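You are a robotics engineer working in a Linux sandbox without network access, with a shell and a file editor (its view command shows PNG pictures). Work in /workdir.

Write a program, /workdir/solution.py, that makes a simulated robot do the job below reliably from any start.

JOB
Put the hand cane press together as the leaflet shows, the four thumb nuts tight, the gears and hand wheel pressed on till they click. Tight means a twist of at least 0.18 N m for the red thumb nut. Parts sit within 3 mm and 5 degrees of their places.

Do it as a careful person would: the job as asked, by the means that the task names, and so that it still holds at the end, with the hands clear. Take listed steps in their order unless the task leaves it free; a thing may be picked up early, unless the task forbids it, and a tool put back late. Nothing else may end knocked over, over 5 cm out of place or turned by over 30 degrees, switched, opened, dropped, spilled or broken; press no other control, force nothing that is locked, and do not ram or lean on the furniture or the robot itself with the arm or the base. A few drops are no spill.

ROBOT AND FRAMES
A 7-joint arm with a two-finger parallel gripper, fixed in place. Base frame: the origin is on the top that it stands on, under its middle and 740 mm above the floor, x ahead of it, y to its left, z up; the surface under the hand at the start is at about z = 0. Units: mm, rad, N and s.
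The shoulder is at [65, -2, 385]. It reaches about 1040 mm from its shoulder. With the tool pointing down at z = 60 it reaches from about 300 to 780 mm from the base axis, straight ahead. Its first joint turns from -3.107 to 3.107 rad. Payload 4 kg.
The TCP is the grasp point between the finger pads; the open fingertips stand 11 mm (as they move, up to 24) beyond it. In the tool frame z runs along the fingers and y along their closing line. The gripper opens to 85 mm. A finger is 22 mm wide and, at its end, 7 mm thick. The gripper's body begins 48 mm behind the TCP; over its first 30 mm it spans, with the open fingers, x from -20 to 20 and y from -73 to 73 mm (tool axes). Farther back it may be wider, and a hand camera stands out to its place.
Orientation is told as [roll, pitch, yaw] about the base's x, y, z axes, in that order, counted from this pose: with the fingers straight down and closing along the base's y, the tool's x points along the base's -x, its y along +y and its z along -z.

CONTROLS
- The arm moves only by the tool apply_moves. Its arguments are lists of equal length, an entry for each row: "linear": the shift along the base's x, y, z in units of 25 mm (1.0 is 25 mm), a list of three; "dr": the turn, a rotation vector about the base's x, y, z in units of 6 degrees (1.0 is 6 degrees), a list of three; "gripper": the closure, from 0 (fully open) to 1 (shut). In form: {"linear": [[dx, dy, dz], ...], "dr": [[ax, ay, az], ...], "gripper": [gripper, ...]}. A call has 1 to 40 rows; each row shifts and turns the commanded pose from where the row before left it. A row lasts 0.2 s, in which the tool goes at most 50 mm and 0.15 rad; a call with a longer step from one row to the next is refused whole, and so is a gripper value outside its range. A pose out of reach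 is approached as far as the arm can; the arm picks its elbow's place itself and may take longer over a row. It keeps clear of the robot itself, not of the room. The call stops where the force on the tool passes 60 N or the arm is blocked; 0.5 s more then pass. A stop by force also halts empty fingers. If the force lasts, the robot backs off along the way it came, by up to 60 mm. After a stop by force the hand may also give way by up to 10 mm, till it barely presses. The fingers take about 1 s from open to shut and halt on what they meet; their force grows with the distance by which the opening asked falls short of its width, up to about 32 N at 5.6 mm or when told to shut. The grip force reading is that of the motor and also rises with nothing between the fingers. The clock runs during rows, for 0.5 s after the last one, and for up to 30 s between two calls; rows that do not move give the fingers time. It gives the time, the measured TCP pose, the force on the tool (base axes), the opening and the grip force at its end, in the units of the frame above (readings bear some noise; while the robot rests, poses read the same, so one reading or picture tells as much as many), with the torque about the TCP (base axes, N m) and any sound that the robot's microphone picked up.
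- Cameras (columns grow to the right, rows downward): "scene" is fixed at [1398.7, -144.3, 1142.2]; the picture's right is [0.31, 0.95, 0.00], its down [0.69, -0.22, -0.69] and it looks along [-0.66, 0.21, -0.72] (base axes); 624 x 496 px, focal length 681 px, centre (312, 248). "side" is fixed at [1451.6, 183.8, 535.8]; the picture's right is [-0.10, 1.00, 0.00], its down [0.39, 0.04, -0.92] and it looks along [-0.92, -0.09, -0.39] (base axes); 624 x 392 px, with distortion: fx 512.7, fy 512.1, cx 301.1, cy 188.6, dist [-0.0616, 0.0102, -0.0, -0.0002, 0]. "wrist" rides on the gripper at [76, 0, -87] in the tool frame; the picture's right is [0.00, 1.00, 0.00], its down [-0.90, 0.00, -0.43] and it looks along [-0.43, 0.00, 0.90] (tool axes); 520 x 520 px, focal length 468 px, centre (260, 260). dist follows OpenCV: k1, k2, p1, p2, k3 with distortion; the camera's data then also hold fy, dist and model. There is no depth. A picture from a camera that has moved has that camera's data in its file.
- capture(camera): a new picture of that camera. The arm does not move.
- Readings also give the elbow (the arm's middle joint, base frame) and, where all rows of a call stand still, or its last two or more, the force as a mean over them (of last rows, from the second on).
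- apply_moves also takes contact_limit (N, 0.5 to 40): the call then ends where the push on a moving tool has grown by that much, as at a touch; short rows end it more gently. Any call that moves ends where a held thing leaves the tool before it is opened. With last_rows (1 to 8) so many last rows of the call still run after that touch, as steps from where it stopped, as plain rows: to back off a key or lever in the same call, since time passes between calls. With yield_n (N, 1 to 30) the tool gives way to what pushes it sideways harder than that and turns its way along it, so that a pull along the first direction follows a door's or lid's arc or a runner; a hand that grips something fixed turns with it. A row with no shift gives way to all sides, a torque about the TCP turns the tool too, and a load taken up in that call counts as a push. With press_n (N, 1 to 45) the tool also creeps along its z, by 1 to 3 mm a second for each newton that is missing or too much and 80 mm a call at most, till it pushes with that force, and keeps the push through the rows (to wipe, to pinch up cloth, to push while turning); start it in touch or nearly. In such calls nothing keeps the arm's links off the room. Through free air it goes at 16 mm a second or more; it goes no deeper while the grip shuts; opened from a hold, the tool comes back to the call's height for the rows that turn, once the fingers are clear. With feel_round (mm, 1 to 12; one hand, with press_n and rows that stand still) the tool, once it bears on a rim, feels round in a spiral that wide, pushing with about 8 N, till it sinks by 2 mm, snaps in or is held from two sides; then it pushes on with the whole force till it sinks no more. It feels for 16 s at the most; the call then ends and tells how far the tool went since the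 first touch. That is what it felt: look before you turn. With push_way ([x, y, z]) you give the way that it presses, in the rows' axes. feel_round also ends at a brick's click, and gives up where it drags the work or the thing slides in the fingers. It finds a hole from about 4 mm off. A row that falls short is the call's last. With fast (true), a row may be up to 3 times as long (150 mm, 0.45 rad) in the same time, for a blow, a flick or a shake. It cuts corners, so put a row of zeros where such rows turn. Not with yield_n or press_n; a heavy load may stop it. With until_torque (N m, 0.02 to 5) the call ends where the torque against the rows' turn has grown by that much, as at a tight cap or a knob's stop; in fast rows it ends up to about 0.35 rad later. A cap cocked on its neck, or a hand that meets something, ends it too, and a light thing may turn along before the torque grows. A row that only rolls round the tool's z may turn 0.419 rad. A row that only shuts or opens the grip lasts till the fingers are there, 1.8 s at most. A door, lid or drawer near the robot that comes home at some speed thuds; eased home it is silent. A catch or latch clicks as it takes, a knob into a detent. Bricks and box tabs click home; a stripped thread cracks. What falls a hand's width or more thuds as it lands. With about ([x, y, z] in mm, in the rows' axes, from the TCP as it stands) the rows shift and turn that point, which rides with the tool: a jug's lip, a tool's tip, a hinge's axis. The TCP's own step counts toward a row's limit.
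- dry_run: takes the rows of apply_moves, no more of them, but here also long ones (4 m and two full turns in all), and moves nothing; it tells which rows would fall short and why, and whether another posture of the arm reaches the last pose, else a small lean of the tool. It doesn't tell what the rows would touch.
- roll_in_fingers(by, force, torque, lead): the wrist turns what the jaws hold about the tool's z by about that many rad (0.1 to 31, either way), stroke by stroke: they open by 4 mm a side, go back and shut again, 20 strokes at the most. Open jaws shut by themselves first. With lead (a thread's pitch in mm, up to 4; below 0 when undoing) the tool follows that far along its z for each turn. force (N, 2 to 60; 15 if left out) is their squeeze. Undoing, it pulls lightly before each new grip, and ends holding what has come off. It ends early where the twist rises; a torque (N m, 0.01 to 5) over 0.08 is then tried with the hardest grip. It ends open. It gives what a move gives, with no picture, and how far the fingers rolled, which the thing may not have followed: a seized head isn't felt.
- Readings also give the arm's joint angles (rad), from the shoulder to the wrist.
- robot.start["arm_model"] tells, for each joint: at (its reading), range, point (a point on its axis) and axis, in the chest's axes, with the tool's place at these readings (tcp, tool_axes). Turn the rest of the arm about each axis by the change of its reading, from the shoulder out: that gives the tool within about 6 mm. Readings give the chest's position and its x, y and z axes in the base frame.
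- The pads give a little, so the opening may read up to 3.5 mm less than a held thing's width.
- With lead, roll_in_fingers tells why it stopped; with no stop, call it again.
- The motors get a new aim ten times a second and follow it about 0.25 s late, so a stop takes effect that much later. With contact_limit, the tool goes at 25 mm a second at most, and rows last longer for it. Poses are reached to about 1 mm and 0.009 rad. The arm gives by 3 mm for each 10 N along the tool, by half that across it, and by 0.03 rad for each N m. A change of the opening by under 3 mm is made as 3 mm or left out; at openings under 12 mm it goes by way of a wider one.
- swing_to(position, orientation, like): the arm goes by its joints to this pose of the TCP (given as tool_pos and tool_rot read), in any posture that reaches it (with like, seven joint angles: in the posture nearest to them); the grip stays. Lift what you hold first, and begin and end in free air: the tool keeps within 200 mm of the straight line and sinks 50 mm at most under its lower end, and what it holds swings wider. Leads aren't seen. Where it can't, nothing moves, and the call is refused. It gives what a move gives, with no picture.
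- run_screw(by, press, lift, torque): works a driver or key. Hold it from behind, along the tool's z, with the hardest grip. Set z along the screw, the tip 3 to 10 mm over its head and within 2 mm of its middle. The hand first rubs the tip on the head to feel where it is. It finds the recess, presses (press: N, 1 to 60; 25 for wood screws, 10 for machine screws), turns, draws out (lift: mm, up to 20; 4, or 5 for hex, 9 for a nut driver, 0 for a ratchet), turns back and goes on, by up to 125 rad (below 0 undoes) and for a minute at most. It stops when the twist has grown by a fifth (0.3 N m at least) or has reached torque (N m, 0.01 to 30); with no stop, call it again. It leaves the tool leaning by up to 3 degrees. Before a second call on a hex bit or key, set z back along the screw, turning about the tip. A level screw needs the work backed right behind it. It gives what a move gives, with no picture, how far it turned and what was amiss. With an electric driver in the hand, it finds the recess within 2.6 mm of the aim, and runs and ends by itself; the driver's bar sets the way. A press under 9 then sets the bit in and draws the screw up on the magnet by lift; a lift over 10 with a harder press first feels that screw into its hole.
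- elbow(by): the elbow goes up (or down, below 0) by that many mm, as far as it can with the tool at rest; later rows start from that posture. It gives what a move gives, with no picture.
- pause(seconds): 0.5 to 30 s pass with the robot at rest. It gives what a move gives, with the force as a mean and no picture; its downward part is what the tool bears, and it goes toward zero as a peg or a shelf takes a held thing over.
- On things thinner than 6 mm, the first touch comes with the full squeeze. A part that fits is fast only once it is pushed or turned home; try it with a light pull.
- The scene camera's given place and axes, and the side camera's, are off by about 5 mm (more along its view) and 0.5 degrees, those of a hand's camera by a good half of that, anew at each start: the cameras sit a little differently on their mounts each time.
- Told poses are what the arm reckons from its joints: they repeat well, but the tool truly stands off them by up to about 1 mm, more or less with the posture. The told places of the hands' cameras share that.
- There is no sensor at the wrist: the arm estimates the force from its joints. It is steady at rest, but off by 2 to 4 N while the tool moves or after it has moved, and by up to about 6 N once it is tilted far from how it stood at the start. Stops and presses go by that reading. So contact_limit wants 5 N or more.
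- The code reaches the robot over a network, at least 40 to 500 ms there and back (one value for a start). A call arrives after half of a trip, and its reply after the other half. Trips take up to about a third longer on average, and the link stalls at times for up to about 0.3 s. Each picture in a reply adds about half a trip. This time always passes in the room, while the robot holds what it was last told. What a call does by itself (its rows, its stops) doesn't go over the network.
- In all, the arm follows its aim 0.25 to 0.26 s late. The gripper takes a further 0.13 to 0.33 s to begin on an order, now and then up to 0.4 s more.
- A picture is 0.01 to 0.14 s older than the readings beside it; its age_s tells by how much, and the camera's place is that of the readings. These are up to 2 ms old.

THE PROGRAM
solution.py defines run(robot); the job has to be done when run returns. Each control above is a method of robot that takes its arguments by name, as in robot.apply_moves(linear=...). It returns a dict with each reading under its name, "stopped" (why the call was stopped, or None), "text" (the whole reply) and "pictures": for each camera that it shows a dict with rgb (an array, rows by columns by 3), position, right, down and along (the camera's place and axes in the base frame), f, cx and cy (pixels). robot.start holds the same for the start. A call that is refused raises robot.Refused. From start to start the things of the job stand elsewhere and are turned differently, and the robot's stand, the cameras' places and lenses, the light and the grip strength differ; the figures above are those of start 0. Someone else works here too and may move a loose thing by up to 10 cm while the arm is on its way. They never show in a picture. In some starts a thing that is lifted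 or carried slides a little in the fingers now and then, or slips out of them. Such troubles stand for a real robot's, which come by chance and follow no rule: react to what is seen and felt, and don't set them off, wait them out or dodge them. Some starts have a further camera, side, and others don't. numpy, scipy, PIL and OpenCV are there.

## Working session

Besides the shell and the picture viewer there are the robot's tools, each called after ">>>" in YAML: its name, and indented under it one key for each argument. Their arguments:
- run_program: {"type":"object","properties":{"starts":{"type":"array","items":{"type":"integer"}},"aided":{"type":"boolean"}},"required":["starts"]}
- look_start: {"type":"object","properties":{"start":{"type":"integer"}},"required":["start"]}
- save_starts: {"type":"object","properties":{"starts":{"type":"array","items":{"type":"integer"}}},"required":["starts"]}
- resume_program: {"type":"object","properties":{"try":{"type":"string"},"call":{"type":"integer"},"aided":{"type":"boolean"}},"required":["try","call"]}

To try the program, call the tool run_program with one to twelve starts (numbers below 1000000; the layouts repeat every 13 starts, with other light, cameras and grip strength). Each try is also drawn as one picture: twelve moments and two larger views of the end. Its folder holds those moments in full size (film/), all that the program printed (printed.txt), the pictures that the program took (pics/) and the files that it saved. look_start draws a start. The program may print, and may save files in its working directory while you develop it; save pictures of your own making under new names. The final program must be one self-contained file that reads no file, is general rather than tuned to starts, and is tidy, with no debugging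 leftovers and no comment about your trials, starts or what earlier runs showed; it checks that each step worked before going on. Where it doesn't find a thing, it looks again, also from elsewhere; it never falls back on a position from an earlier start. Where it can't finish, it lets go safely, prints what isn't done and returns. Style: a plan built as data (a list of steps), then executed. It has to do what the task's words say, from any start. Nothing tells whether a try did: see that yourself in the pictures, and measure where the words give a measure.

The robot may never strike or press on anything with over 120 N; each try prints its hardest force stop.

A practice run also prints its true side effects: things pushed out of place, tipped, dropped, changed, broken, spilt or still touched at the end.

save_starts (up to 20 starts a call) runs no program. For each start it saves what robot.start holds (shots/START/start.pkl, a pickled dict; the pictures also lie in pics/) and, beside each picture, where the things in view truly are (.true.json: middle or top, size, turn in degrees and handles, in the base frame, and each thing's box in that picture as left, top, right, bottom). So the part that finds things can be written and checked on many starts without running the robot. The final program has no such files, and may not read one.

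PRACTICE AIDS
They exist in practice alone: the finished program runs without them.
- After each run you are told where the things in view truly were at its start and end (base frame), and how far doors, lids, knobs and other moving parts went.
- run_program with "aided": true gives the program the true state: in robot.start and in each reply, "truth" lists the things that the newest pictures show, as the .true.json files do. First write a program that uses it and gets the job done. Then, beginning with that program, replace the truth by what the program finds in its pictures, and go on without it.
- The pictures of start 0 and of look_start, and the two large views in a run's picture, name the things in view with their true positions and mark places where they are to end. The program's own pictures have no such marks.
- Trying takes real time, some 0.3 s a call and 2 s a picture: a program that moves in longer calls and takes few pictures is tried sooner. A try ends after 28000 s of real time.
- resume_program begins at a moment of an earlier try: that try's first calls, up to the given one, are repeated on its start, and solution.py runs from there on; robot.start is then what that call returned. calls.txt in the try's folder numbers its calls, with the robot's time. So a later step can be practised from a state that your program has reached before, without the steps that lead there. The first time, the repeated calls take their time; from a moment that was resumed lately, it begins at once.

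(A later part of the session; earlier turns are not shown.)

```bash
cd /workdir; ls; wc -l src/*.py; cat src/a_geom.py src/b_parts.py
```

```text
data
dev
final.py
pics
runs
shots
solution.py
src
start0
v
   247 src/a_geom.py
   141 src/b_parts.py
   397 src/c_vision.py
   167 src/d_arm.py
   279 src/e_world.py
   250 src/f_eyes.py
   261 src/g_plan.py
   384 src/h_job.py
  2126 total
import contextlib
import functools
import itertools
import math
from collections import Counter
from typing import NamedTuple

import cv2
import numpy as np
from scipy.spatial.transform import Rotation

cv2.setNumThreads(1)

# ------------------------------------------------------------------ geometry
# Poses are 4x4 matrices, lengths are mm, angles are rad.

X, Y, Z = np.eye(3)
RAD = math.pi / 180
norm = np.linalg.norm


def unit(v):
    return np.asarray(v, float) / norm(v)


def pose(place=(0, 0, 0), turn=None):
    T = np.eye(4)
    T[:3, 3] = place
    if turn is not None:
        T[:3, :3] = turn
    return T


def shift(x=0.0, y=0.0, z=0.0):
    return pose((x, y, z))


def spin(axis, angle=1.0):
    return pose(turn=Rotation.from_rotvec(np.asarray(axis, float) * angle).as_matrix())


def inverse(T):
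    return pose(-T[:3, :3].T @ T[:3, 3], T[:3, :3].T)


def carry(T, points):
    return np.asarray(points, float) @ T[:3, :3].T + T[:3, 3]


def turn_between(A, B):
    """The rotation vector, in base axes, that turns pose A as pose B."""
    return Rotation.from_matrix(B[:3, :3] @ A[:3, :3].T).as_rotvec()


def nudge(T, step):
    """T shifted by step[:3] and turned about its origin by step[3:], both in its own axes."""
    return T @ shift(*step[:3]) @ spin(step[3:6])


def offset(A, B):
    """The step that nudges A onto B."""
    D = inverse(A) @ B
    return np.r_[D[:3, 3], Rotation.from_matrix(D[:3, :3]).as_rotvec()]


def blend(A, B, share):
    return pose(A[:3, 3] + share * (B[:3, 3] - A[:3, 3]), (spin(turn_between(A, B), share) @ A)[:3, :3])


def wrap(angle):
    return (angle + math.pi) % (2 * math.pi) - math.pi


def angle_about(axis, a, b):
    """The turn about an axis from direction a to direction b, both across that axis."""
    return math.atan2(np.cross(a, b) @ axis, a @ b)


def tip_onto(a, b):
    """The least turn that takes direction a onto direction b."""
    axis = np.cross(a, b)
    if norm(axis) < 1e-9:
        return np.eye(4) if a @ b > 0 else spin(unit(np.cross(a, X if abs(a[0]) < 0.9 else Y)), math.pi)
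    return spin(unit(axis), math.atan2(norm(axis), a @ b))


def turned_at(point, turn):
    """A turn about the origin, made about a point instead."""
    return pose(point) @ turn @ pose(-np.asarray(point, float))


def ramp(value, zero, one):
    return np.clip((value - zero) / (one - zero), 0, 1)


def rising(options):
    """(cost, item) pairs, the cheapest first."""
    return sorted(options, key=lambda option: option[0])


def arc(u, v, radius, first, last, count):
    angles = np.linspace(first, last, count)
    return [(u + radius * math.cos(a), v + radius * math.sin(a)) for a in angles]


def circle(radius, u=0.0, v=0.0, count=24):
    return arc(u, v, radius, 0, 2 * math.pi, count + 1)[:-1]


def oblong(u0, u1, v0, v1):
    return [(u0, v0), (u1, v0), (u1, v1), (u0, v1)]


def rounded(half_u, half_v, radius):
    corners = enumerate([(1, 1), (-1, 1), (-1, -1), (1, -1)])
    return [p for k, (s, t) in corners
            for p in arc(s * (half_u - radius), t * (half_v - radius), radius, k * math.pi / 2, (k + 1) * math.pi / 2, 5)]


class Prism:
    """An outline, perhaps with holes, drawn out along the x, y or z axis."""

    def __init__(self, axis, low, high, outline, holes=(), drawn=True):
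        self.order = {"x": [1, 2, 0], "y": [2, 0, 1], "z": [0, 1, 2]}[axis]
        self.low, self.high = min(low, high), max(low, high)
        self.drawn = drawn
        self.loops = []
        for k, loop in enumerate([outline, *holes]):
            loop = np.array(loop, float)
            ahead = np.roll(loop, -1, 0)
            leftward = np.sum(loop[:, 0] * ahead[:, 1] - loop[:, 1] * ahead[:, 0]) > 0
            self.loops.append(loop if leftward == (k == 0) else loop[::-1])
        self.a = np.vstack(self.loops)
        self.d = np.vstack([np.roll(loop, -1, 0) - loop for loop in self.loops])
        self.boxy = len(self.a) == 4 and not self.d.prod(1).any()
        self.least = np.r_[self.a.min(0), self.low]
        self.most = np.r_[self.a.max(0), self.high]

    def edges(self):
        """Rows of (one end, other end, normal of one face, normal of the other face)."""
        rows = []
        for loop in self.loops:
            along = np.roll(loop, -1, 0) - loop
            out = np.c_[along[:, 1], -along[:, 0], np.zeros(len(loop))] / norm(along, axis=1)[:, None]
            for k, corner in enumerate(loop):
                for w, cap in ((self.low, -Z), (self.high, Z)):
                    rows.append([np.r_[corner, w], np.r_[corner + along[k], w], out[k], cap])
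                rows.append([np.r_[corner, self.low], np.r_[corner, self.high], out[k], out[k - 1]])
        return np.array(rows)[:, :, np.argsort(self.order)]

    def covers(self, flat):
        u, v = flat[:, :1] - self.a[:, 0], flat[:, 1:2] - self.a[:, 1]
        spans = (v < 0) != (v < self.d[:, 1])
        left = (u * self.d[:, 1] - v * self.d[:, 0]) * self.d[:, 1] < 0
        return (spans & left).sum(1) % 2 == 1

    def contains(self, points):
        p = points[:, self.order]
        inside = ((p > self.least) & (p < self.most)).all(1)
        inside[inside] = self.covers(p[inside])
        return inside

    def blocks(self, points, eye):
        """Which lines from the points to the eye pass through the prism."""
        start = points[:, self.order]
        way = eye[self.order] - start + 1e-9
        t0, t1 = (self.least - start) / way, (self.most - start) / way
        enter = np.maximum(np.minimum(t0, t1).max(1), 0)
        leave = np.minimum(np.maximum(t0, t1).min(1), 1)
        hit = enter < leave
        k = np.flatnonzero(hit)
        if len(k) and not self.boxy:
            p = start[k, :2] + way[k, :2] * (enter[k, None] + 1e-7)
            e = way[k, :2] * (leave[k] - enter[k])[:, None]
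            u, v = self.a[:, 0] - p[:, :1], self.a[:, 1] - p[:, 1:]
            det = e[:, :1] * self.d[:, 1] - e[:, 1:] * self.d[:, 0] + 1e-12
            s = (u * self.d[:, 1] - v * self.d[:, 0]) / det
            t = (u * e[:, 1:] - v * e[:, :1]) / det
            hit[k] = ((s > 0) & (s < 1) & (t >= 0) & (t < 1)).any(1) | self.covers(p)
        return hit

    def distance(self, points, cap):
        """How far the nearest point is from the prism (below 0 inside), or cap if that is less."""
        p = points[:, self.order]
        p = p[((p > self.least - cap) & (p < self.most + cap)).all(1)]
        if not len(p):
            return cap
        r = p[:, None, :2] - self.a
        t = np.clip((r * self.d).sum(2) / (self.d ** 2).sum(1), 0, 1)
        side = norm(r - t[..., None] * self.d, axis=2).min(1) * np.where(self.covers(p), -1, 1)
        end = np.maximum(self.low - p[:, 2], p[:, 2] - self.high)
        far = np.hypot(np.maximum(side, 0), np.maximum(end, 0)) + np.minimum(np.maximum(side, end), 0)
        return min(cap, far.min())


def box(x0, x1, y0, y1, z0, z1, drawn=True):
    return Prism("z", z0, z1, oblong(x0, x1, y0, y1), drawn=drawn)


def rod(axis, low, high, radius, u=0.0, v=0.0, bore=0.0, count=24, drawn=True):
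    holes = [circle(bore, u, v)] if bore else []
    return Prism(axis, low, high, circle(radius, u, v, count), holes, drawn)


class Shape:
    """A solid made of prisms, with points strung along its edges."""

    def __init__(self, prisms, spacing=2.0):
        self.prisms = prisms
        self.edges = np.vstack([p.edges() for p in prisms if p.drawn])
        length = norm(self.edges[:, 1] - self.edges[:, 0], axis=1)
        counts = np.maximum(1, np.round(length / spacing)).astype(int)
        self.index = np.repeat(np.arange(len(counts)), counts)
        self.share = np.concatenate([(np.arange(n) + 0.5) / n for n in counts])[:, None]
        ends = self.edges[self.index]
        self.points = ends[:, 0] + self.share * (ends[:, 1] - ends[:, 0])
        self.tangents = (ends[:, 1] - ends[:, 0]) / length[self.index, None]
        self.faces = ends[:, 2:]
        self.sharp = (ends[:, 2] * ends[:, 3]).sum(1) < 0.85
        self.lifted = self.points + 0.15 * self.faces.sum(1)
        self.corners = np.unique(np.vstack([p.edges()[:, 0] for p in prisms]).round(2), axis=0)
        self.middle = (self.corners.min(0) + self.corners.max(0)) / 2
        self.radius = norm(self.corners - self.middle, axis=1).max()

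    def filling(self):
        """Some points spread through the solid."""
        points = np.random.default_rng(0).uniform(self.corners.min(0), self.corners.max(0), (6000, 3))
        return points[np.any([prism.contains(points) for prism in self.prisms], 0)][:60]

    def blocks(self, points, eye):
        hit = np.zeros(len(points), bool)
        for prism in self.prisms:
            hit |= prism.blocks(points, eye)
        return hit

    def seen_from(self, eye):
        """The edge points that show from a place in the shape's own axes, and which are on its outline."""
        facing = ((eye - self.points)[:, None] * self.faces).sum(2) > 0
        outline = facing[:, 0] != facing[:, 1]
        k = np.flatnonzero(outline | (self.sharp & facing[:, 0]))
        k = k[~self.blocks(self.lifted[k], eye)]
        return k, outline[k]

    def distance(self, points, cap):
        points = points[norm(points - self.middle, axis=1) < self.radius + cap]
        return min([p.distance(points, cap) for p in self.prisms]) if len(points) else cap
from a_geom import *  # part

# --------------------------------------------------------------------- parts
# Each part is modelled in the axes that it has in the finished press: x along
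# the rollers toward the hand wheel, -y toward the red label, z up.

POST_X, STUD_Y = 64.0, 27.0
BASE_TOP, SLOT_FLOOR, POST_TOP, STUD_TOP = 15.8, 64.8, 168.7, 190.0
BOARD_TOP, BOARD_HALF = 8.0, np.array([130.0, 160.0])
NUT_WIDTH, THREAD_PITCH = 24.6, 1.25
TEETH = 20
SIDES = (1, -1)


def frame_shape():
    prisms = [box(-94.6, 94.6, -84.6, 84.6, 4.8, BASE_TOP), box(-45.3, 45.3, -82.6, -69.7, BASE_TOP, BASE_TOP + 0.1)]
    for s in SIDES:
        inner, outer = s * (POST_X - 6.7), s * (POST_X + 6.7)
        wall = [(-59.8, BASE_TOP), (59.8, BASE_TOP), (38.9, 64), (-38.9, 64)]
        prisms += [Prism("x", inner, outer, wall), box(-44.5, 44.5, s * 54.1, s * 58.9, BASE_TOP, 22.2)]
        for t in SIDES:
            prisms.append(box(inner, outer, t * 15.35, t * 38.7, 64, POST_TOP))
            prisms.append(rod("z", POST_TOP, STUD_TOP - 0.9, 2.75, s * POST_X, t * STUD_Y, count=16))
    return Shape(prisms, 3)


def bearing_shape(height, notch_below, notch_above):
    def outline(half):
        below = arc(0, 0, 7.6, math.pi, 0, 9) if notch_below else []
        above = arc(0, height, 7.6, 0, -math.pi, 9) if notch_above else []
        return [(-half, 0), *below, (half, 0), (half, height), *above, (-half, height)]

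    flanges = [Prism("x", s * 7.7, s * 10.9, outline(18.85)) for s in SIDES]
    return Shape([Prism("x", -7.7, 7.7, outline(14.4)), *flanges], 1.5)


def pan_shape():
    rim = Prism("z", 22, 22.8, rounded(50.35, 51.4, 4), [rounded(48.8, 49.9, 3)])
    wall = [Prism("z", low, low + 7, rounded(out, out + 1, 3), [rounded(out - 1, out, 2)], drawn=False)
            for low, out in ((0, 47.6), (7, 48.7), (14, 49.8))]
    handles = [box(-10.4, 10.4, s * 51.6, s * 67.5, 12.2, 23) for s in SIDES]
    return Shape([rim, box(-45.7, 45.7, -46.7, 46.7, 3.1, 3.2), *wall, *handles], 3)


def sieve_shape():
    tabs = [box(-10.7, 10.7, s * 44, s * 50.3, 8, 20) for s in SIDES]
    return Shape([box(-50.9, 50.9, -51.8, 51.8, 6.5, 8), box(-47, 47, -47.6, 47.6, 0, 6.5),
                  box(-42.1, 42.1, -40, 40, 8, 8.1), *tabs], 3)


def roller_shape(end):
    return Shape([rod("x", -51.1, 51.1, 21.7, count=36), rod("x", -77.3, -51.1, 6.9),
                  rod("x", 51.1, end, 6.9), rod("x", 77.5, 80.7, 10.3)], 2.5)


def gear_shape():
    flank = ((20.8, -1.9), (24.5, -1), (24.5, 1), (20.8, 1.9))
    outline = [(r * math.sin(a + w / r), r * math.cos(a + w / r))
               for a in np.arange(TEETH) * 2 * math.pi / TEETH for r, w in flank]
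    return Shape([Prism("x", -6, 6, outline, [circle(7.2)])], 2.5)


def wheel_shape():
    rim = Prism("x", -5.8, 5.8, circle(57.6, count=48), [circle(47.9, count=48)])
    spokes = [rod(axis, s * 15.5, s * 48.2, 4.5, count=12) for axis in "yz" for s in SIDES]
    return Shape([rim, rod("x", -10.3, 9.7, 15.8, bore=7.15), rod("x", 9.7, 28.6, 7.4, 0, 49.7), *spokes], 3)


def leaflet_shape():
    sheet = Prism("x", -210, 210, [(0, 0), (3, 0), (151, 258), (149, 259)])
    return Shape([sheet, box(-210, 210, 3, 186, 0, 1.5, drawn=False)], 8)


def half_turns(*axes, at=(0, 0, 0)):
    return [np.eye(4)] + [turned_at(at, spin(axis, math.pi)) for axis in axes]


def round_about(axis, count):
    return [spin(axis, k * 2 * math.pi / count) for k in range(count)]


class Kind:
    """A sort of thing: its shape and colour, the turns that map it onto itself, and how it can lie.

    ups are its own directions that may point up, and tilts the slopes it may take on a board's edge.
    ribs is 1 if it has grooves round its x axis, and -1 if the lack of them tells it from a like thing.
    stands tells whether it stays upright without a rack. Along the axis `ends` its two ends look
    alike, but it is mounted the way round in which it came.
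    """

    def __init__(self, name, shape, colour, twins=None, ups=(Z,), tilts=(), yaws=36, ribs=0, stands=True, ends=None):
        self.name, self.shape, self.colour, self.ribs, self.stands, self.ends = name, shape, colour, ribs, stands, ends
        self.twins = np.array(twins or [np.eye(4)])
        self.flips = [np.eye(4)] if ends is None else half_turns(Y, at=shape.middle)
        self.lookalikes = np.vstack([self.twins @ flip for flip in self.flips])
        self.ups, self.tilts, self.yaws = ups, [tilt * RAD for tilt in tilts], yaws

    def rests(self):
        """The ways it can lie on a level top, each told once."""
        rests = []
        for up, turn in itertools.product(self.ups, round_about(Z, self.yaws)):
            rest = turn @ tip_onto(up, Z)
            if all(self.turn_apart(rest, other) > 0.02 for other in rests):
                rests.append(rest)
        return rests

    def turn_apart(self, A, B):
        traces = np.einsum("ij,kij->k", A[:3, :3].T @ B[:3, :3], self.lookalikes[:, :3, :3])
        return math.acos(np.clip((traces.max() - 1) / 2, -1, 1))

    def same_way(self, T, like):
        """Of the poses that look as T does, the one whose ends point more as they do at another pose."""
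        if self.ends is None:
            return T
        return max((T @ flip for flip in self.flips), key=lambda T: (T[:3, :3] @ self.ends) @ (like[:3, :3] @ self.ends))


BOARD = Kind("board", Shape([box(-130, 130, -160, 160, 0, BOARD_TOP)], 6), "wood", half_turns(Z), yaws=72)
LEAFLET = Kind("leaflet", leaflet_shape(), "print", yaws=90)
STAND = Kind("robot's stand", Shape([box(-260, 127, -137, 137, 0, 103)], 12), "black")
FRAME = Kind("frame", frame_shape(), "green", yaws=60)
PAN = Kind("juice pan", pan_shape(), "steel", half_turns(Z), tilts=(7,))
SIEVE = Kind("pulp sieve", sieve_shape(), "steel", half_turns(Z), tilts=(7,))
BRONZE = Kind("bronze bearing", bearing_shape(20, False, True), "brass", half_turns(Z), (Z, X, Y, -Z), (14, 28), 24)
WHITE = Kind("white spacer bearing", bearing_shape(46, True, True), "white", half_turns(Z), (Z, X, Y), (12, 24), 24, ends=Z)
BLACK = Kind("black pressure bearing", bearing_shape(37, True, False), "black", half_turns(Z), (Z, X, Y, -Z), (12, 24), 24)
YOKE = Kind("yoke", Shape([Prism("z", 0.2, 10.8, oblong(-10.8, 10.8, -39.8, 39.8), [circle(3.7, 0, s * STUD_Y) for s in SIDES])]),
            "green", half_turns(Z), (Z, X), (11, 25), ends=Z)
NUT = Kind("thumb nut", Shape([rod("z", 4.7, 15, 12.15, bore=3), rod("z", 0, 4.7, 7)], 1.5), "red",
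           round_about(Z, 72), (Z, -Z, X, unit([1, 0, 1])), (17, 34, 50), 12)
GROOVED = Kind("grooved roller", roller_shape(92.4), "steel", round_about(X, 72), yaws=72, ribs=1, stands=False)
FLUTED = Kind("fluted roller", roller_shape(113.8), "steel", round_about(X, 72), yaws=72, ribs=-1, stands=False)
GEAR_UPS = (Z, carry(spin(X, math.pi / TEETH), Z), X)
BRASS_GEAR = Kind("brass gear", gear_shape(), "brass", round_about(X, TEETH), GEAR_UPS, (12,), ends=X)
BLACK_GEAR = Kind("black gear", gear_shape(), "black", round_about(X, TEETH), GEAR_UPS, (12,), ends=X)
WHEEL = Kind("hand wheel", wheel_shape(), "red", ups=(Z, X), yaws=48, stands=False)
GEAR_RACK = Kind("gear rack", Shape([box(-12, 12, -24, 24, BOARD_TOP, 18)], 3), "wood")
WHEEL_RACK = Kind("wheel rack", Shape([box(-12, 12, -45.5, 45.5, BOARD_TOP, 25.5)], 3), "wood")
CHOCKS = Kind("roller chocks", Shape([box(-45, 45, -20, 20, BOARD_TOP, 13)], 3), "wood")
RACKS = {BRASS_GEAR: GEAR_RACK, BLACK_GEAR: GEAR_RACK, WHEEL: WHEEL_RACK, GROOVED: CHOCKS, FLUTED: CHOCKS}
```

```bash
cd /workdir; cat src/c_vision.py src/d_arm.py
```

```text
from b_parts import *  # part

# -------------------------------------------------------------------- vision


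# How much a pixel is of each colour, from log(red / green), log(green / blue) and
# log(brightness), all taken against the table's colour, and from the edges around it.
TINTS = {
    "red": lambda rg, gb, light, busy: ramp(rg - 0.3 * np.maximum(gb, 0), 0.25, 0.5),
    "green": lambda rg, gb, light, busy: ramp(rg, -0.15, -0.3) * ramp(gb, -0.14, -0.04),
    "blue": lambda rg, gb, light, busy: ramp(rg, -0.08, -0.18) * ramp(gb, -0.1, -0.18),
    "brass": lambda rg, gb, light, busy: ramp(gb, 0.33, 0.5) * ramp(rg, -0.05, 0.05) * ramp(rg - 0.3 * gb, 0.4, 0.25),
    "wood": lambda rg, gb, light, busy: (ramp(gb, 0.07, 0.15) * ramp(gb, 0.5, 0.36) * ramp(rg, 0.0, 0.06)
                                         * ramp(rg, 0.35, 0.25) * ramp(light, -0.9, -0.6)),
    "black": lambda rg, gb, light, busy: ramp(light, -0.4, -0.8) * ramp(abs(rg), 0.25, 0.15) * ramp(gb, 0.3, 0.18),
    "white": lambda rg, gb, light, busy: (ramp(light, -1.0, -0.65) * ramp(gb, 0.17, 0.09) * ramp(abs(rg), 0.14, 0.08)
                                          * np.maximum(0.2 + 0.6 * busy, ramp(light - cv2.blur(np.maximum(light, -0.15), (81, 81)), 0.08, 0.2))),
    "steel": lambda rg, gb, light, busy: (ramp(gb, 0.12, 0.04) * ramp(gb, -0.24, -0.16) * ramp(abs(rg), 0.2, 0.12)
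                                          * (0.2 + 0.4 * busy + 0.4 * ramp(rg + gb, -0.03, -0.09))),
    "print": lambda rg, gb, light, busy: busy * ramp(gb, 0.2, 0.1) * ramp(light, -1.2, -0.6),
}


def tone_of(light):
    """Light on a scale on which the camera's grain is alike in dark and bright places."""
    return 16 * np.sqrt(light + 6)


def way_of(directions):
    """Which of the eight edge maps belongs to each direction in the picture."""
    return np.rint(np.arctan2(directions[..., 1], directions[..., 0]) * 8 / math.pi).astype(int) % 8


class View:
    """One picture with its camera, and maps of its edges and colours."""

    def __init__(self, picture, mount=np.eye(4), hand=None, white=None):
        axes = Rotation.from_matrix(np.c_[picture["right"], picture["down"], picture["along"]]).as_matrix()
        self.told = pose(picture["position"], axes)
        self.camera = self.told @ mount
        self.hand = hand
        self.slack = 1.0
        self.focal = picture["f"]
        self.centre = np.array([picture["cx"], picture["cy"]]) - 0.5
        self.rgb = np.asarray(picture["rgb"], np.uint8)
        self.size = np.array(self.rgb.shape[1::-1])
        self.light = cv2.GaussianBlur(np.float32(self.rgb), (0, 0), 0.7)
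        self.white = self.usual_white() if white is None else white
        self.maps = {}

    def usual_white(self):
        """A first guess at the table's colour: that of the bright and plain pixels within the arm's reach."""
        uv = np.mgrid[0:self.size[0]:4, 0:self.size[1]:4].reshape(2, -1).T
        near = uv[norm(self.ground(uv, 0)[:, :2], axis=1) < 900]
        colours = self.rgb[near[:, 1], near[:, 0]] if len(near) > 100 else self.rgb.reshape(-1, 3)
        bright = colours[colours[:, 2] >= np.percentile(colours[:, 2], 70)]
        return np.median(bright, 0)

    def kept(self, key, make):
        if key not in self.maps:
            self.maps[key] = make()
        return self.maps[key]

    def tint(self, colour):
        """How much each pixel is of a colour, from 0 to 1."""
        def make():
            r, g, b = np.log((cv2.GaussianBlur(self.light, (0, 0), 0.5) + 8) / np.float32(self.white + 8)).transpose(2, 0, 1)
            return np.float16(TINTS[colour](r - g, g - b, g, self.busy()))
        return self.kept(colour, make)

    def slopes(self):
        """The strength of the edges across each of eight directions, in per cent."""
        def make():
            du, dv = (cv2.Sobel(tone_of(self.light), -1, *way, scale=0.125) for way in ((1, 0), (0, 1)))
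            uu, uv, vv = (du * du).sum(2), (du * dv).sum(2), (dv * dv).sum(2)
            strength, way = np.sqrt(uu + vv), np.arctan2(2 * uv, uu - vv)
            strength = ramp(strength / (strength + 8), 0.2, 0.8)
            return np.uint8([100 * strength * np.maximum(np.cos(way - k * math.pi / 4), 0) ** 1.5 for k in range(8)])
        return self.kept("slopes", make)

    def busy(self):
        """How near each pixel is to edges, from 0 to 1."""
        return self.kept("busy", lambda: ramp(cv2.GaussianBlur(np.float32(self.slopes().max(0)), (0, 0), 5), 2, 12))

    def grain(self, slack):
        """The edge maps, spread by so many pixels, with less worth where edges run every way."""
        def make():
            disc = cv2.getStructuringElement(cv2.MORPH_ELLIPSE, (2 * slack + 1,) * 2)
            maps = np.array([cv2.GaussianBlur(cv2.dilate(m, disc), (0, 0), 0.6 * slack) for m in self.slopes()])
            return np.int8(maps - maps.sum(0, np.int16) // 16)
        return self.kept(slack, make)

    def cells(self, uv):
        """The rows and columns nearest to places in the picture."""
        uv = np.clip(uv + 0.5, 0, self.size - 1).astype(np.intp)
        return uv[..., 1], uv[..., 0]

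    @property
    def eye(self):
        return self.camera[:3, 3]

    def pixels(self, points):
        q = carry(inverse(self.camera), points)
        return q[..., :2] / np.maximum(q[..., 2:], 1) * self.focal + self.centre

    def ground(self, pixels, height):
        """Where the rays through the pixels meet a level plane."""
        rays = np.c_[(np.reshape(pixels, (-1, 2)) - self.centre) / self.focal, np.ones(np.size(pixels) // 2)]
        rays = rays @ self.camera[:3, :3].T
        return self.eye + rays * ((height - self.eye[2]) / np.minimum(rays[:, 2:], -0.05))

    def shows(self, points, others=(), border=4):
        """Which points are in the picture and not hidden by the hand or by other bodies."""
        uv = self.pixels(points)
        seen = ((uv > border) & (uv < self.size - 1 - border)).all(1)
        for body in [*others, *filter(None, [self.hand])]:
            if seen.any() and body.may_block(points[seen], self.eye):
                local = inverse(body.T)
                seen[seen] = ~body.kind.shape.blocks(carry(local, points[seen]), carry(local, self.eye))
        return seen

    def edge_peaks(self, uv, normals, reach):
        """Offsets and strengths of the edges that cross lines of so many pixels either way."""
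        steps = np.arange(-reach - 1, reach + 1.01, 0.5)
        profile = 0
        for aside in (-1.5, 0, 1.5):
            line = uv[:, None] + normals[:, None] * steps[:, None] + normals[:, None, ::-1] * (-aside, aside)
            profile = profile + cv2.remap(self.light, line.astype(np.float32), None, cv2.INTER_LINEAR,
                                          borderMode=cv2.BORDER_REPLICATE) / 3
        slope = norm(profile[:, 2:] - profile[:, :-2], axis=2)
        before, here, after = slope[:, :-2], slope[:, 1:-1], slope[:, 2:]
        tone = tone_of(profile)
        contrast = norm(tone[:, 3:-1] - tone[:, 1:-3], axis=2)
        peak = (here >= before) & (here > after) & (contrast > 2)
        finer = 0.25 * (after - before) / np.maximum(2 * here - after - before, 1e-6)
        return steps[2:-2] + np.where(peak, finer, 0), np.where(peak, contrast / (contrast + 10), 0)

    def edge_points(self, shape, T, others=(), most=600):
        """The edge points that should show: their indices, their places in the camera's axes,
        the outward normals of their planes of sight, and which of them are on the outline."""
        local = inverse(self.camera) @ T
        k, outline = shape.seen_from(inverse(local)[:3, 3])
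        q = carry(local, shape.points[k])
        planes = np.cross(q, shape.tangents[k] @ local[:3, :3].T)
        planes[(planes @ local[:3, :3] * shape.faces[k].sum(1)).sum(1) < 0] *= -1
        width = norm(planes[:, :2], axis=1)
        keep = np.flatnonzero((width > 0.25 * q[:, 2]) & self.shows(carry(T, shape.lifted[k]), others))
        if len(keep) > most:
            keep = keep[np.linspace(0, len(keep) - 1, most).astype(int)]
        return k[keep], q[keep], planes[keep] / width[keep, None], outline[keep]


class Body:
    """A thing of some kind at a pose."""

    def __init__(self, kind, T, rating=0.0):
        self.kind, self.T, self.rating = kind, T, rating

    @property
    def middle(self):
        return carry(self.T, self.kind.shape.middle)

    def may_block(self, points, eye, margin=0.0):
        rays, to_middle = points - eye, self.middle - eye
        nearest = rays * np.clip(rays @ to_middle / (rays ** 2).sum(1), 0, 1)[:, None]
        return (norm(nearest - to_middle, axis=1) < self.kind.shape.radius + margin).any()


def fit(shape, guess, views, spread, reaches=(8, 5, 3, 2), others=(), mount_spread=None):
    """The pose near a guess at which the shape's edges lie on those of the pictures, and that pose
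    as each picture has it (the arm tells a camera's place to about a millimetre only).

    spread is a square root of the guess's covariance, in the shape's own axes. With mount_spread the
    camera's place on the hand is fitted too, and the views are changed to match.
    """
    T, count = guess, len(views)
    slips = np.zeros((count, 3))
    slack = [0.001 if count == 1 else view.slack * (0.2 + 0.002 * norm(view.eye - guess[:3, 3])) for view in views]
    sigmas = np.r_[np.ones(6), np.full(6, 1e-6) if mount_spread is None else mount_spread, np.repeat(slack, 3)]
    trust = np.diag(sigmas ** -2.0)
    trust[:6, :6] = np.linalg.inv(spread @ spread.T)
    for reach in reaches:
        rows = []
        for n, view in enumerate(views):
            k, q, planes, _ = view.edge_points(shape, pose(slips[n]) @ T, others)
            if len(k) > 5:
                slope = planes * view.focal / q[:, 2:]
                own = slope @ (inverse(view.camera) @ T)[:3, :3]
                jacobian = np.c_[own, np.cross(shape.points[k], own), -slope, -np.cross(q, slope), np.zeros((len(k), 3 * count))]
                jacobian[:, 12 + 3 * n:15 + 3 * n] = slope @ view.camera[:3, :3].T
                found = view.edge_peaks(q[:, :2] / q[:, 2:] * view.focal + view.centre, planes[:, :2], reach)
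                rows.append((jacobian, *found, np.full((len(k), 1), min(0.5, 60 / len(k)))))
        if not rows:
            break
        jacobian, places, strengths, weights = (np.vstack(part) for part in zip(*rows))
        remount = np.zeros(6) if mount_spread is None else offset(views[0].camera, views[0].told)
        pull = trust @ np.r_[offset(T, guess), remount, -slips.ravel()]
        step = np.zeros(len(pull))
        for blur in np.geomspace(reach / 2, max(reach / 5, 0.6), 6):
            votes = strengths * np.exp(-0.5 * ((places - (jacobian @ step)[:, None]) / blur) ** 2)
            total = votes.sum(1)
            weighted = jacobian * (weights[:, 0] * total / (total + 0.15) / blur ** 2)[:, None]
            step = np.linalg.solve(weighted.T @ jacobian + trust,
                                   weighted.T @ ((votes * places).sum(1) / (total + 1e-9)) + pull)
        T = nudge(T, step[:6])
        slips += step[12:].reshape(-1, 3)
        if mount_spread is not None:
            for view in views:
                view.camera = nudge(view.camera, step[6:12])
    return T, [pose(slip) @ T for slip in slips]


def spread_of(T, shifts, turns, centre=(0, 0, 0), axes=np.eye(3)):
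    """Leeway along and about the given axes (base frame), through a point of the shape, as fit takes it."""
    local = T[:3, :3].T @ axes
    lever = np.cross(centre, local.T).T
    return np.block([[local * shifts, lever * turns], [np.zeros((3, 3)), local * turns]])


def rate(kind, poses, views, others=(), enough=None):
    """How well the pictures bear out a thing at its pose in each: about 1 if it is there, under 0.5 if not.

    The rating is cut where the shares of the thing that show in the pictures add up to less than enough.
    """
    shape = kind.shape
    total, weight = 0.0, 0.0
    for T, view in zip(poses, views):
        k, q, planes, outline = view.edge_points(shape, T, others)
        filling = carry(T, shape.filling)
        filling = filling[view.shows(filling, others)]
        if len(k) < 12 or len(filling) < 5 or not outline.any():
            continue
        uv, normals, scale = q[:, :2] / q[:, 2:] * view.focal + view.centre, planes[:, :2], view.focal / q[:, 2].mean()
        places, strengths = view.edge_peaks(uv, normals, 3)
        near = np.exp(-0.5 * (places / max(0.9, 0.45 * scale)) ** 2)
        edges = np.average((ramp(strengths, 0.1, 0.5) * near).max(1), weights=1 + outline)
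        tint = view.tint(kind.colour)
        around = (uv + normals * (3 + scale))[outline]
        colour = tint[view.cells(view.pixels(filling))].mean() - 0.6 * tint[view.cells(around)].mean()
        if kind.ribs:
            along = view.pixels(carry(T, X)) - view.pixels(T[:3, 3])
            ribbed = view.slopes()[(way_of(along), *view.cells(view.pixels(filling)))].mean()
            colour -= 0.5 * ramp(kind.ribs * (ribbed - 5.5), 2.5, -2.5)
        share = len(filling) / len(shape.filling)
        total += share * (0.8 * edges + 0.5 * colour)
        weight += share
    return total / max(weight, enough or (0.3 if len(views) == 1 else 1.25))


def beyond_boards(points, boards):
    """How far outside the nearest board each point is; below 0 over a board."""
    beyond = np.full(len(points), 1e4)
    for board in boards:
        beyond = np.minimum(beyond, (abs(carry(inverse(board.T), points)[:, :2]) - BOARD_HALF).max(1))
    return beyond


def floor_height(points, boards):
    return BOARD_TOP * (beyond_boards(points, boards) < 0)


def rise(shape, T, boards, moves=np.zeros((1, 1, 3))):
    """How far a shape has to rise, after each of the moves, to just touch the table or a board."""
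    points = carry(T, shape.points)
    points = points[points[:, 2] < points[:, 2].min() + BOARD_TOP]
    points = points[np.argsort(points[:, 2])][::1 + len(points) // 60] + moves
    return (floor_height(points.reshape(-1, 3), boards).reshape(len(moves), -1) - points[..., 2]).max(1)


def downhill(place, radius, boards):
    """The level directions in which a thing at a place could lean off a board's edge."""
    ways = []
    for board in boards:
        local = carry(inverse(board.T), place)[:2]
        beyond = abs(local) - BOARD_HALF
        if beyond.max() < radius + 5:
            ways += [board.T[:3, k] * np.sign(local[k]) for k in (0, 1) if beyond[k] > -8]
    return ways + [unit(sum(ways))] if len(ways) == 2 else ways


def seeds(kind, views, centre, span, others, boards):
    """Places around a centre where the pictures show the kind's colour, the likeliest first."""
    step = max(3.0, kind.shape.radius / 12)
    line = np.arange(-span, span + 1, step)
    grid = np.stack(np.meshgrid(line + centre[0], line + centre[1], [np.ptp(kind.shape.corners[:, 2]) / 2 + 5]), -1).reshape(-1, 3)
    heat, weight = np.zeros(len(grid)), np.full(len(grid), 0.05)
    for view in views:
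        seen = view.shows(grid)
        tint = view.tint(kind.colour)[view.cells(view.pixels(grid))] * seen
        lit = np.flatnonzero(tint > 0.05)
        if len(lit):
            taken = lit[~view.shows(view.ground(view.pixels(grid[lit]), 0), others)]
            tint[taken], seen[taken] = 0, False
        heat += tint
        weight += 0.15 + 0.85 * seen
    heat = (heat / weight).reshape(len(line), -1) ** 1.5
    heat = sum(share * cv2.GaussianBlur(heat, (0, 0), size * kind.shape.radius / step) for share, size in ((1, 0.3), (-0.8, 1)))
    width = 2 * round(0.4 * kind.shape.radius / step) + 1
    peaks = np.flatnonzero((heat == cv2.dilate(heat, np.ones((width, width)))) & (heat > 0.04))
    nearness = ramp(beyond_boards(grid[peaks], boards), 120, -10)
    return grid[peaks[np.argsort(-heat.ravel()[peaks] * (0.15 + nearness ** 2))]]


def ways_to_lie(kind, place, boards):
    leans = [spin(np.cross(Z, way), tilt) for way in downhill(place, kind.shape.radius, boards) for tilt in kind.tilts]
    return kind.rests + [lean @ rest for lean in leans for rest in kind.rests if kind is not NUT or rest[2, 2] > 0.99]


def scan(kind, views, seed, turns, others, boards, keep=5):
    """Of the given turns and the places near a seed, the few that match the pictures best."""
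    shape = kind.shape
    step = max(2.0, shape.radius / 16)
    line = np.arange(-8, 9) * step
    moves = np.stack(np.meshgrid(line, line, [0]), -1).reshape(-1, 1, 3)
    near = [[body for body in others if body.may_block(seed[None], view.eye, shape.radius)] for view in views]
    on_edge = abs(beyond_boards(seed[None], boards)[0]) < shape.radius + line[-1]
    guesses = []
    for turn in turns:
        T = pose(seed) @ turn @ pose(-shape.middle)
        T = shift(z=rise(shape, T, boards)[0]) @ T
        if on_edge:
            moves[:, 0, 2] = rise(shape, T, boards, moves * (1, 1, 0))
        score, weight = np.zeros(len(moves)), 0.0
        for view, blockers in zip(views, near):
            filling = carry(T, shape.filling[:30])
            filling = filling[view.shows(filling, blockers)]
            if len(filling) < 6:
                continue
            k, q, planes, outline = view.edge_points(shape, T, blockers, most=70)
            if outline.sum() < 5:
                continue
            slack = max(1, round(0.7 * step * view.focal / q[:, 2].mean()))
            uv = view.pixels(carry(T, shape.points[k]) + moves)
            tint = view.tint(kind.colour)
            score += len(filling) / 30 * (
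                0.01 * view.grain(slack)[(way_of(planes), *view.cells(uv))].mean(1)
                + 0.5 * tint[view.cells(view.pixels(filling + moves))].mean(1)
                - 0.4 * tint[view.cells(uv[:, outline] + planes[outline, :2] * (2 + 1.5 * slack))].mean(1))
            weight += len(filling) / 30
        guesses.append((score.max() / max(weight, 1.5), pose(moves[score.argmax(), 0]) @ T))
    guesses.sort(key=lambda guess: -guess[0])
    usual = [guess for guess in guesses[keep:] if guess[1][2, 2] > 0.8]
    return [T for _, T in guesses[:keep] + usual[:2]]


def reaches_for(error, place, views):
    """Ever shorter ranges, in pixels, in which to seek the edges of a thing that is known to so many mm."""
    first = np.clip(max(error * view.focal / norm(place - view.eye) for view in views), 4, 24)
    return np.rint(np.geomspace(first, 2, 2 + round(2 * math.log(first / 2))))


def refine(kind, guess, views, others, boards):
    """A body fitted to the pictures from a rough guess; it lies level unless it is on a board's edge."""
    shape = kind.shape
    middle = carry(guess, shape.middle)
    leans = kind.tilts and (abs(guess[2, :3]).max() < 0.98 or downhill(middle, shape.radius, boards))
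    tilt = 0.15 if leans else 0.3 / shape.radius
    spread = spread_of(guess, [shape.radius / 4, shape.radius / 4, 3 if leans else 1.5], [tilt, tilt, 0.2], shape.middle)
    T, poses = fit(shape, guess, views, spread, reaches_for(max(3.5, shape.radius / 14), middle, views), others)
    return Body(kind, T, rate(kind, poses, views, others))


def candidates(kind, views, centre, span, others, boards, count, turns, patience):
    """Bodies fitted at one seed after another, till enough of them are sure."""
    found, sure = [], []
    for k, seed in enumerate(seeds(kind, views, centre, span, others, boards)[:count + patience]):
        if len(sure) >= count and k > count:
            break
        guesses = scan(kind, views, seed, turns(kind, seed, boards), others, boards)
        best = max((refine(kind, T, views, others, boards) for T in guesses), key=lambda body: body.rating)
        found.append(best)
        if best.rating > 0.85 and not any(overlap(best, body) for body in sure):
            sure.append(best)
    return found


def overlap(one, other):
    """Whether two bodies claim the same room."""
    small, large = sorted((one, other), key=lambda body: body.kind.shape.radius)
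    points = carry(inverse(large.T) @ small.T, small.kind.shape.filling)
    corners = large.kind.shape.corners
    return ((points > corners.min(0)) & (points < corners.max(0))).all(1).mean() > 0.25


def search(wanted, views, centre, span, others=(), boards=(), least=0.55, turns=ways_to_lie, patience=14):
    """The things that the pictures show around a centre, the surest first; wanted tells how many of each kind."""
    found = [body for kind, count in wanted.items()
             for body in candidates(kind, views, centre, span, others, boards, count, turns, patience)]
    best, rivals = [], [body for body in others if body.kind in wanted or body.kind.ribs]
    for body in sorted(found, key=lambda body: -body.rating):
        room = sum(other.kind is body.kind for other in best) < wanted[body.kind]
        if room and body.rating > least and not any(overlap(body, other) for other in best + rivals):
            best.append(body)
    missing = Counter(wanted) - Counter(body.kind for body in best)
    if best and missing:
        best += search(missing, views, centre, span, [*others, *best], boards, least, turns, patience)
    return best
from c_vision import *  # part

# ----------------------------------------------------------------------- arm

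OPEN_GAP = 85.0
TOOL_DOWN = np.diag([-1.0, 1.0, -1.0])


def fingertip(gap):
    """How far the fingertips stand beyond the TCP at an opening."""
    return math.sqrt(57 ** 2 - (gap / 2 - 5.2) ** 2) - 32.1


@functools.lru_cache(None)
def fingers(gap):
    """The two fingers at an opening, in tool axes."""
    half, tip, spread = gap / 2, fingertip(gap), gap / OPEN_GAP
    bend = np.array([62 + 7 * spread, -62 - 26 * spread])
    pad = [(half, tip), (half + 7, tip), (half + 14, tip - 9), (half + 14, tip - 36), (half, tip - 38)]
    link = [(half, tip - 38), (half + 14, tip - 36), (half + 31, tip - 42), bend, bend - (4, 8), (30, -98)]
    knuckle = [(half + 2, tip - 50), (half + 14, tip - 50), (19, -82), (7, -82)]
    prisms = [Prism("x", -width, width, [(s * y, z) for y, z in outline])
              for outline, width in ((pad, 11), (link, 14), (knuckle, 19.5)) for s in SIDES]
    return Kind("fingers", Shape(prisms, 4), "black")


PALM = Kind("palm, camera and wrist", Shape([
    box(-20, 20, -42, 42, -105, -48), rod("z", -260, -103, 39, count=12), rod("z", -355, -260, 52, count=12),
    box(-56, -30, -18, 18, -122, -84), box(33, 80, -47, 47, -170, -143),
    Prism("y", -14, 14, [(-83, 87), (-95, 62), (-118, 36), (-128, 36), (-119, 73), (-107, 99)])], 8), "black")


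class Trouble(Exception):
    """A step did not go as planned."""


class Slipped(Trouble):
    """The held thing left the fingers."""


class Posture(NamedTuple):
    joints: np.ndarray
    spare: float
    elbow: np.ndarray
    wrist: np.ndarray


class Arm:
    """Moves the tool, and keeps both the pose asked for (aim) and the pose reached (now)."""

    def __init__(self, robot):
        self.robot = robot
        self.closure = 0.0
        self.clicked = False
        self.read(robot.start)
        self.aim = self.now
        model = robot.start["arm_model"]
        points = np.array(model["point"]) + robot.start["chest position"]
        self.shoulder = np.r_[points[0, :2], points[1, 2]]
        self.upper, self.lower = norm(points[3] - points[1]), norm(points[5] - points[3])
        self.hand_length = norm(np.subtract(model["tcp"], model["point"][5]))

    def read(self, reply):
        self.reply = reply
        self.now = pose(reply["tool_pos"], Rotation.from_euler("xyz", reply["tool_rot"]).as_matrix() @ TOOL_DOWN)
        self.force = np.array(reply["ft_force"])
        self.gap = reply["finger_gap"]
        self.joints = np.array(reply["joint angles"])
        self.clicked |= any(sound in str(reply.get("heard")) for sound in ("snap", "click"))
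        return reply

    def posture(self, T):
        """The arm at a tool pose with its elbow up, and how much reach it has to spare there."""
        wrist = T[:3, 3] - self.hand_length * T[:3, 2]
        span = norm(wrist - self.shoulder)
        way = (wrist - self.shoulder) / span
        along = min(self.upper, (self.upper ** 2 - self.lower ** 2 + span ** 2) / (2 * span))
        side = unit([-way[1], way[0], 0])
        upper = along * way + math.sqrt(max(0, self.upper ** 2 - along ** 2)) * np.cross(way, side)
        forearm = unit(span * way - upper)
        hinge = np.cross(forearm, T[:3, 2])
        joints = [math.atan2(way[1], way[0]), angle_about(side, Z, upper), 0, angle_about(side, upper, forearm),
                  angle_about(forearm, hinge, side), math.atan2(norm(hinge), forearm @ T[:3, 2]),
                  math.atan2(hinge @ T[:3, 0], -hinge @ T[:3, 1])]
        spare = min(self.upper + self.lower - span, span - 235, norm(wrist[:2] - self.shoulder[:2]) - 130)
        return Posture(np.array(joints), spare, self.shoulder + upper, wrist)

    def tool_at(self, joints):
        T = pose(self.shoulder)
        for roll, bend, length in zip(joints[::2] * (1, -1, -1, -1), joints[1::2], (self.upper, self.lower, self.hand_length)):
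            T = T @ spin(Z, roll) @ spin(Y, bend) @ shift(z=length)
        return T @ spin(Z, math.pi - joints[6])

    def strain(self, T):
        """How awkward a tool pose is for the arm: 0 at ease, infinite out of reach."""
        joints, spare = self.posture(T)[:2]
        twist, bend, roll = abs(joints[4:])
        if spare < 6 or twist > 1.9 or not 0.15 < bend < 1.98:
            return math.inf
        return max(0, 45 - spare) / 20 + max(0, 0.45 - bend) * 6 + max(0, bend - 1.75) * 5 + max(0, roll - 2.5) * 4

    def within_reach(self, T):
        """The pose, drawn in toward the arm's column as far as the arm needs."""
        inward = unit((self.shoulder - self.posture(T).wrist) * (1, 1, 0))
        for _ in range(30):
            if norm(self.posture(T).wrist - self.shoulder) < self.upper + self.lower - 8:
                break
            T = pose(5 * inward) @ T
        return T

    def rows(self, poses):
        steps = list(zip([self.aim, *poses], poses))
        return {"linear": [((b[:3, 3] - a[:3, 3]) / 25).tolist() for a, b in steps],
                "dr": [(turn_between(a, b) / (6 * RAD)).tolist() for a, b in steps],
                "gripper": [self.closure] * len(steps)}

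    def follow(self, poses, **options):
        """Runs through the poses; gives None, or why the robot stopped on the way."""
        for k in range(0, len(poses), 40):
            batch = poses[k:k + 40]
            start = self.aim
            stopped = self.read(self.robot.apply_moves(**self.rows(batch), **options))["stopped"]
            self.aim = batch[-1]
            if stopped and "row's line" in stopped:
                path = [start, *batch]
                self.aim = min((blend(a, b, s) for a, b in zip(path, path[1:]) for s in np.linspace(0, 1, 17)),
                               key=lambda T: norm(T[:3, 3] - self.now[:3, 3]))
            elif stopped or "press_n" in options or "yield_n" in options:
                self.aim = self.now
            if stopped:
                return stopped
        return None

    def line(self, goal, pace=30.0, **options):
        """Goes straight to a pose, by so many mm a row at most."""
        return self.follow(in_steps([self.aim, goal], pace, ease=not options), **options)

    def set_gap(self, gap):
        self.closure = float(np.clip(1 - gap / OPEN_GAP, 0, 1))
        return self.follow([self.aim])

    def roll(self, angle, torque, pitch):
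        """Rolls what is between the fingers down a thread, and leaves them open; gives None, or why it stopped."""
        stopped = self.read(self.robot.roll_in_fingers(by=angle, force=15, torque=torque, lead=pitch))["stopped"]
        self.aim, self.closure = self.now, 1 - self.gap / OPEN_GAP
        return stopped

    def swing(self, T):
        """Goes by the joints to a tool pose with the elbow up; gives None, or why the robot stopped on the way."""
        turn = Rotation.from_matrix(T[:3, :3] @ TOOL_DOWN).as_euler("xyz")
        like = np.clip(self.posture(T).joints, -3, 3)
        stopped = self.read(self.robot.swing_to(position=T[:3, 3].tolist(), orientation=turn.tolist(), like=like.tolist()))["stopped"]
        self.aim = self.now if stopped else T
        return stopped


def in_steps(corners, pace, ease=True):
    """Rows along a chain of poses, each no longer than the robot takes; with ease, gentle at both ends."""
    lengths = [max(norm(b[:3, 3] - a[:3, 3]) / pace, norm(turn_between(a, b)) / 0.14, 1e-6)
               for a, b in zip(corners, corners[1:])]
    marks = np.r_[0, np.cumsum(lengths)]
    steps = np.ones(math.ceil(marks[-1]))
    if ease and marks[-1] > 0.4:
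        steps = np.r_[0.4, np.ones(max(0, math.ceil(marks[-1] - 0.8))), 0.4]
    places = np.interp(np.cumsum(steps) / steps.sum() * marks[-1], marks, np.arange(len(marks)))
    starts = np.minimum(places.astype(int), len(lengths) - 1)
    return [blend(corners[k], corners[k + 1], place - k) for k, place in zip(starts, places)]
```

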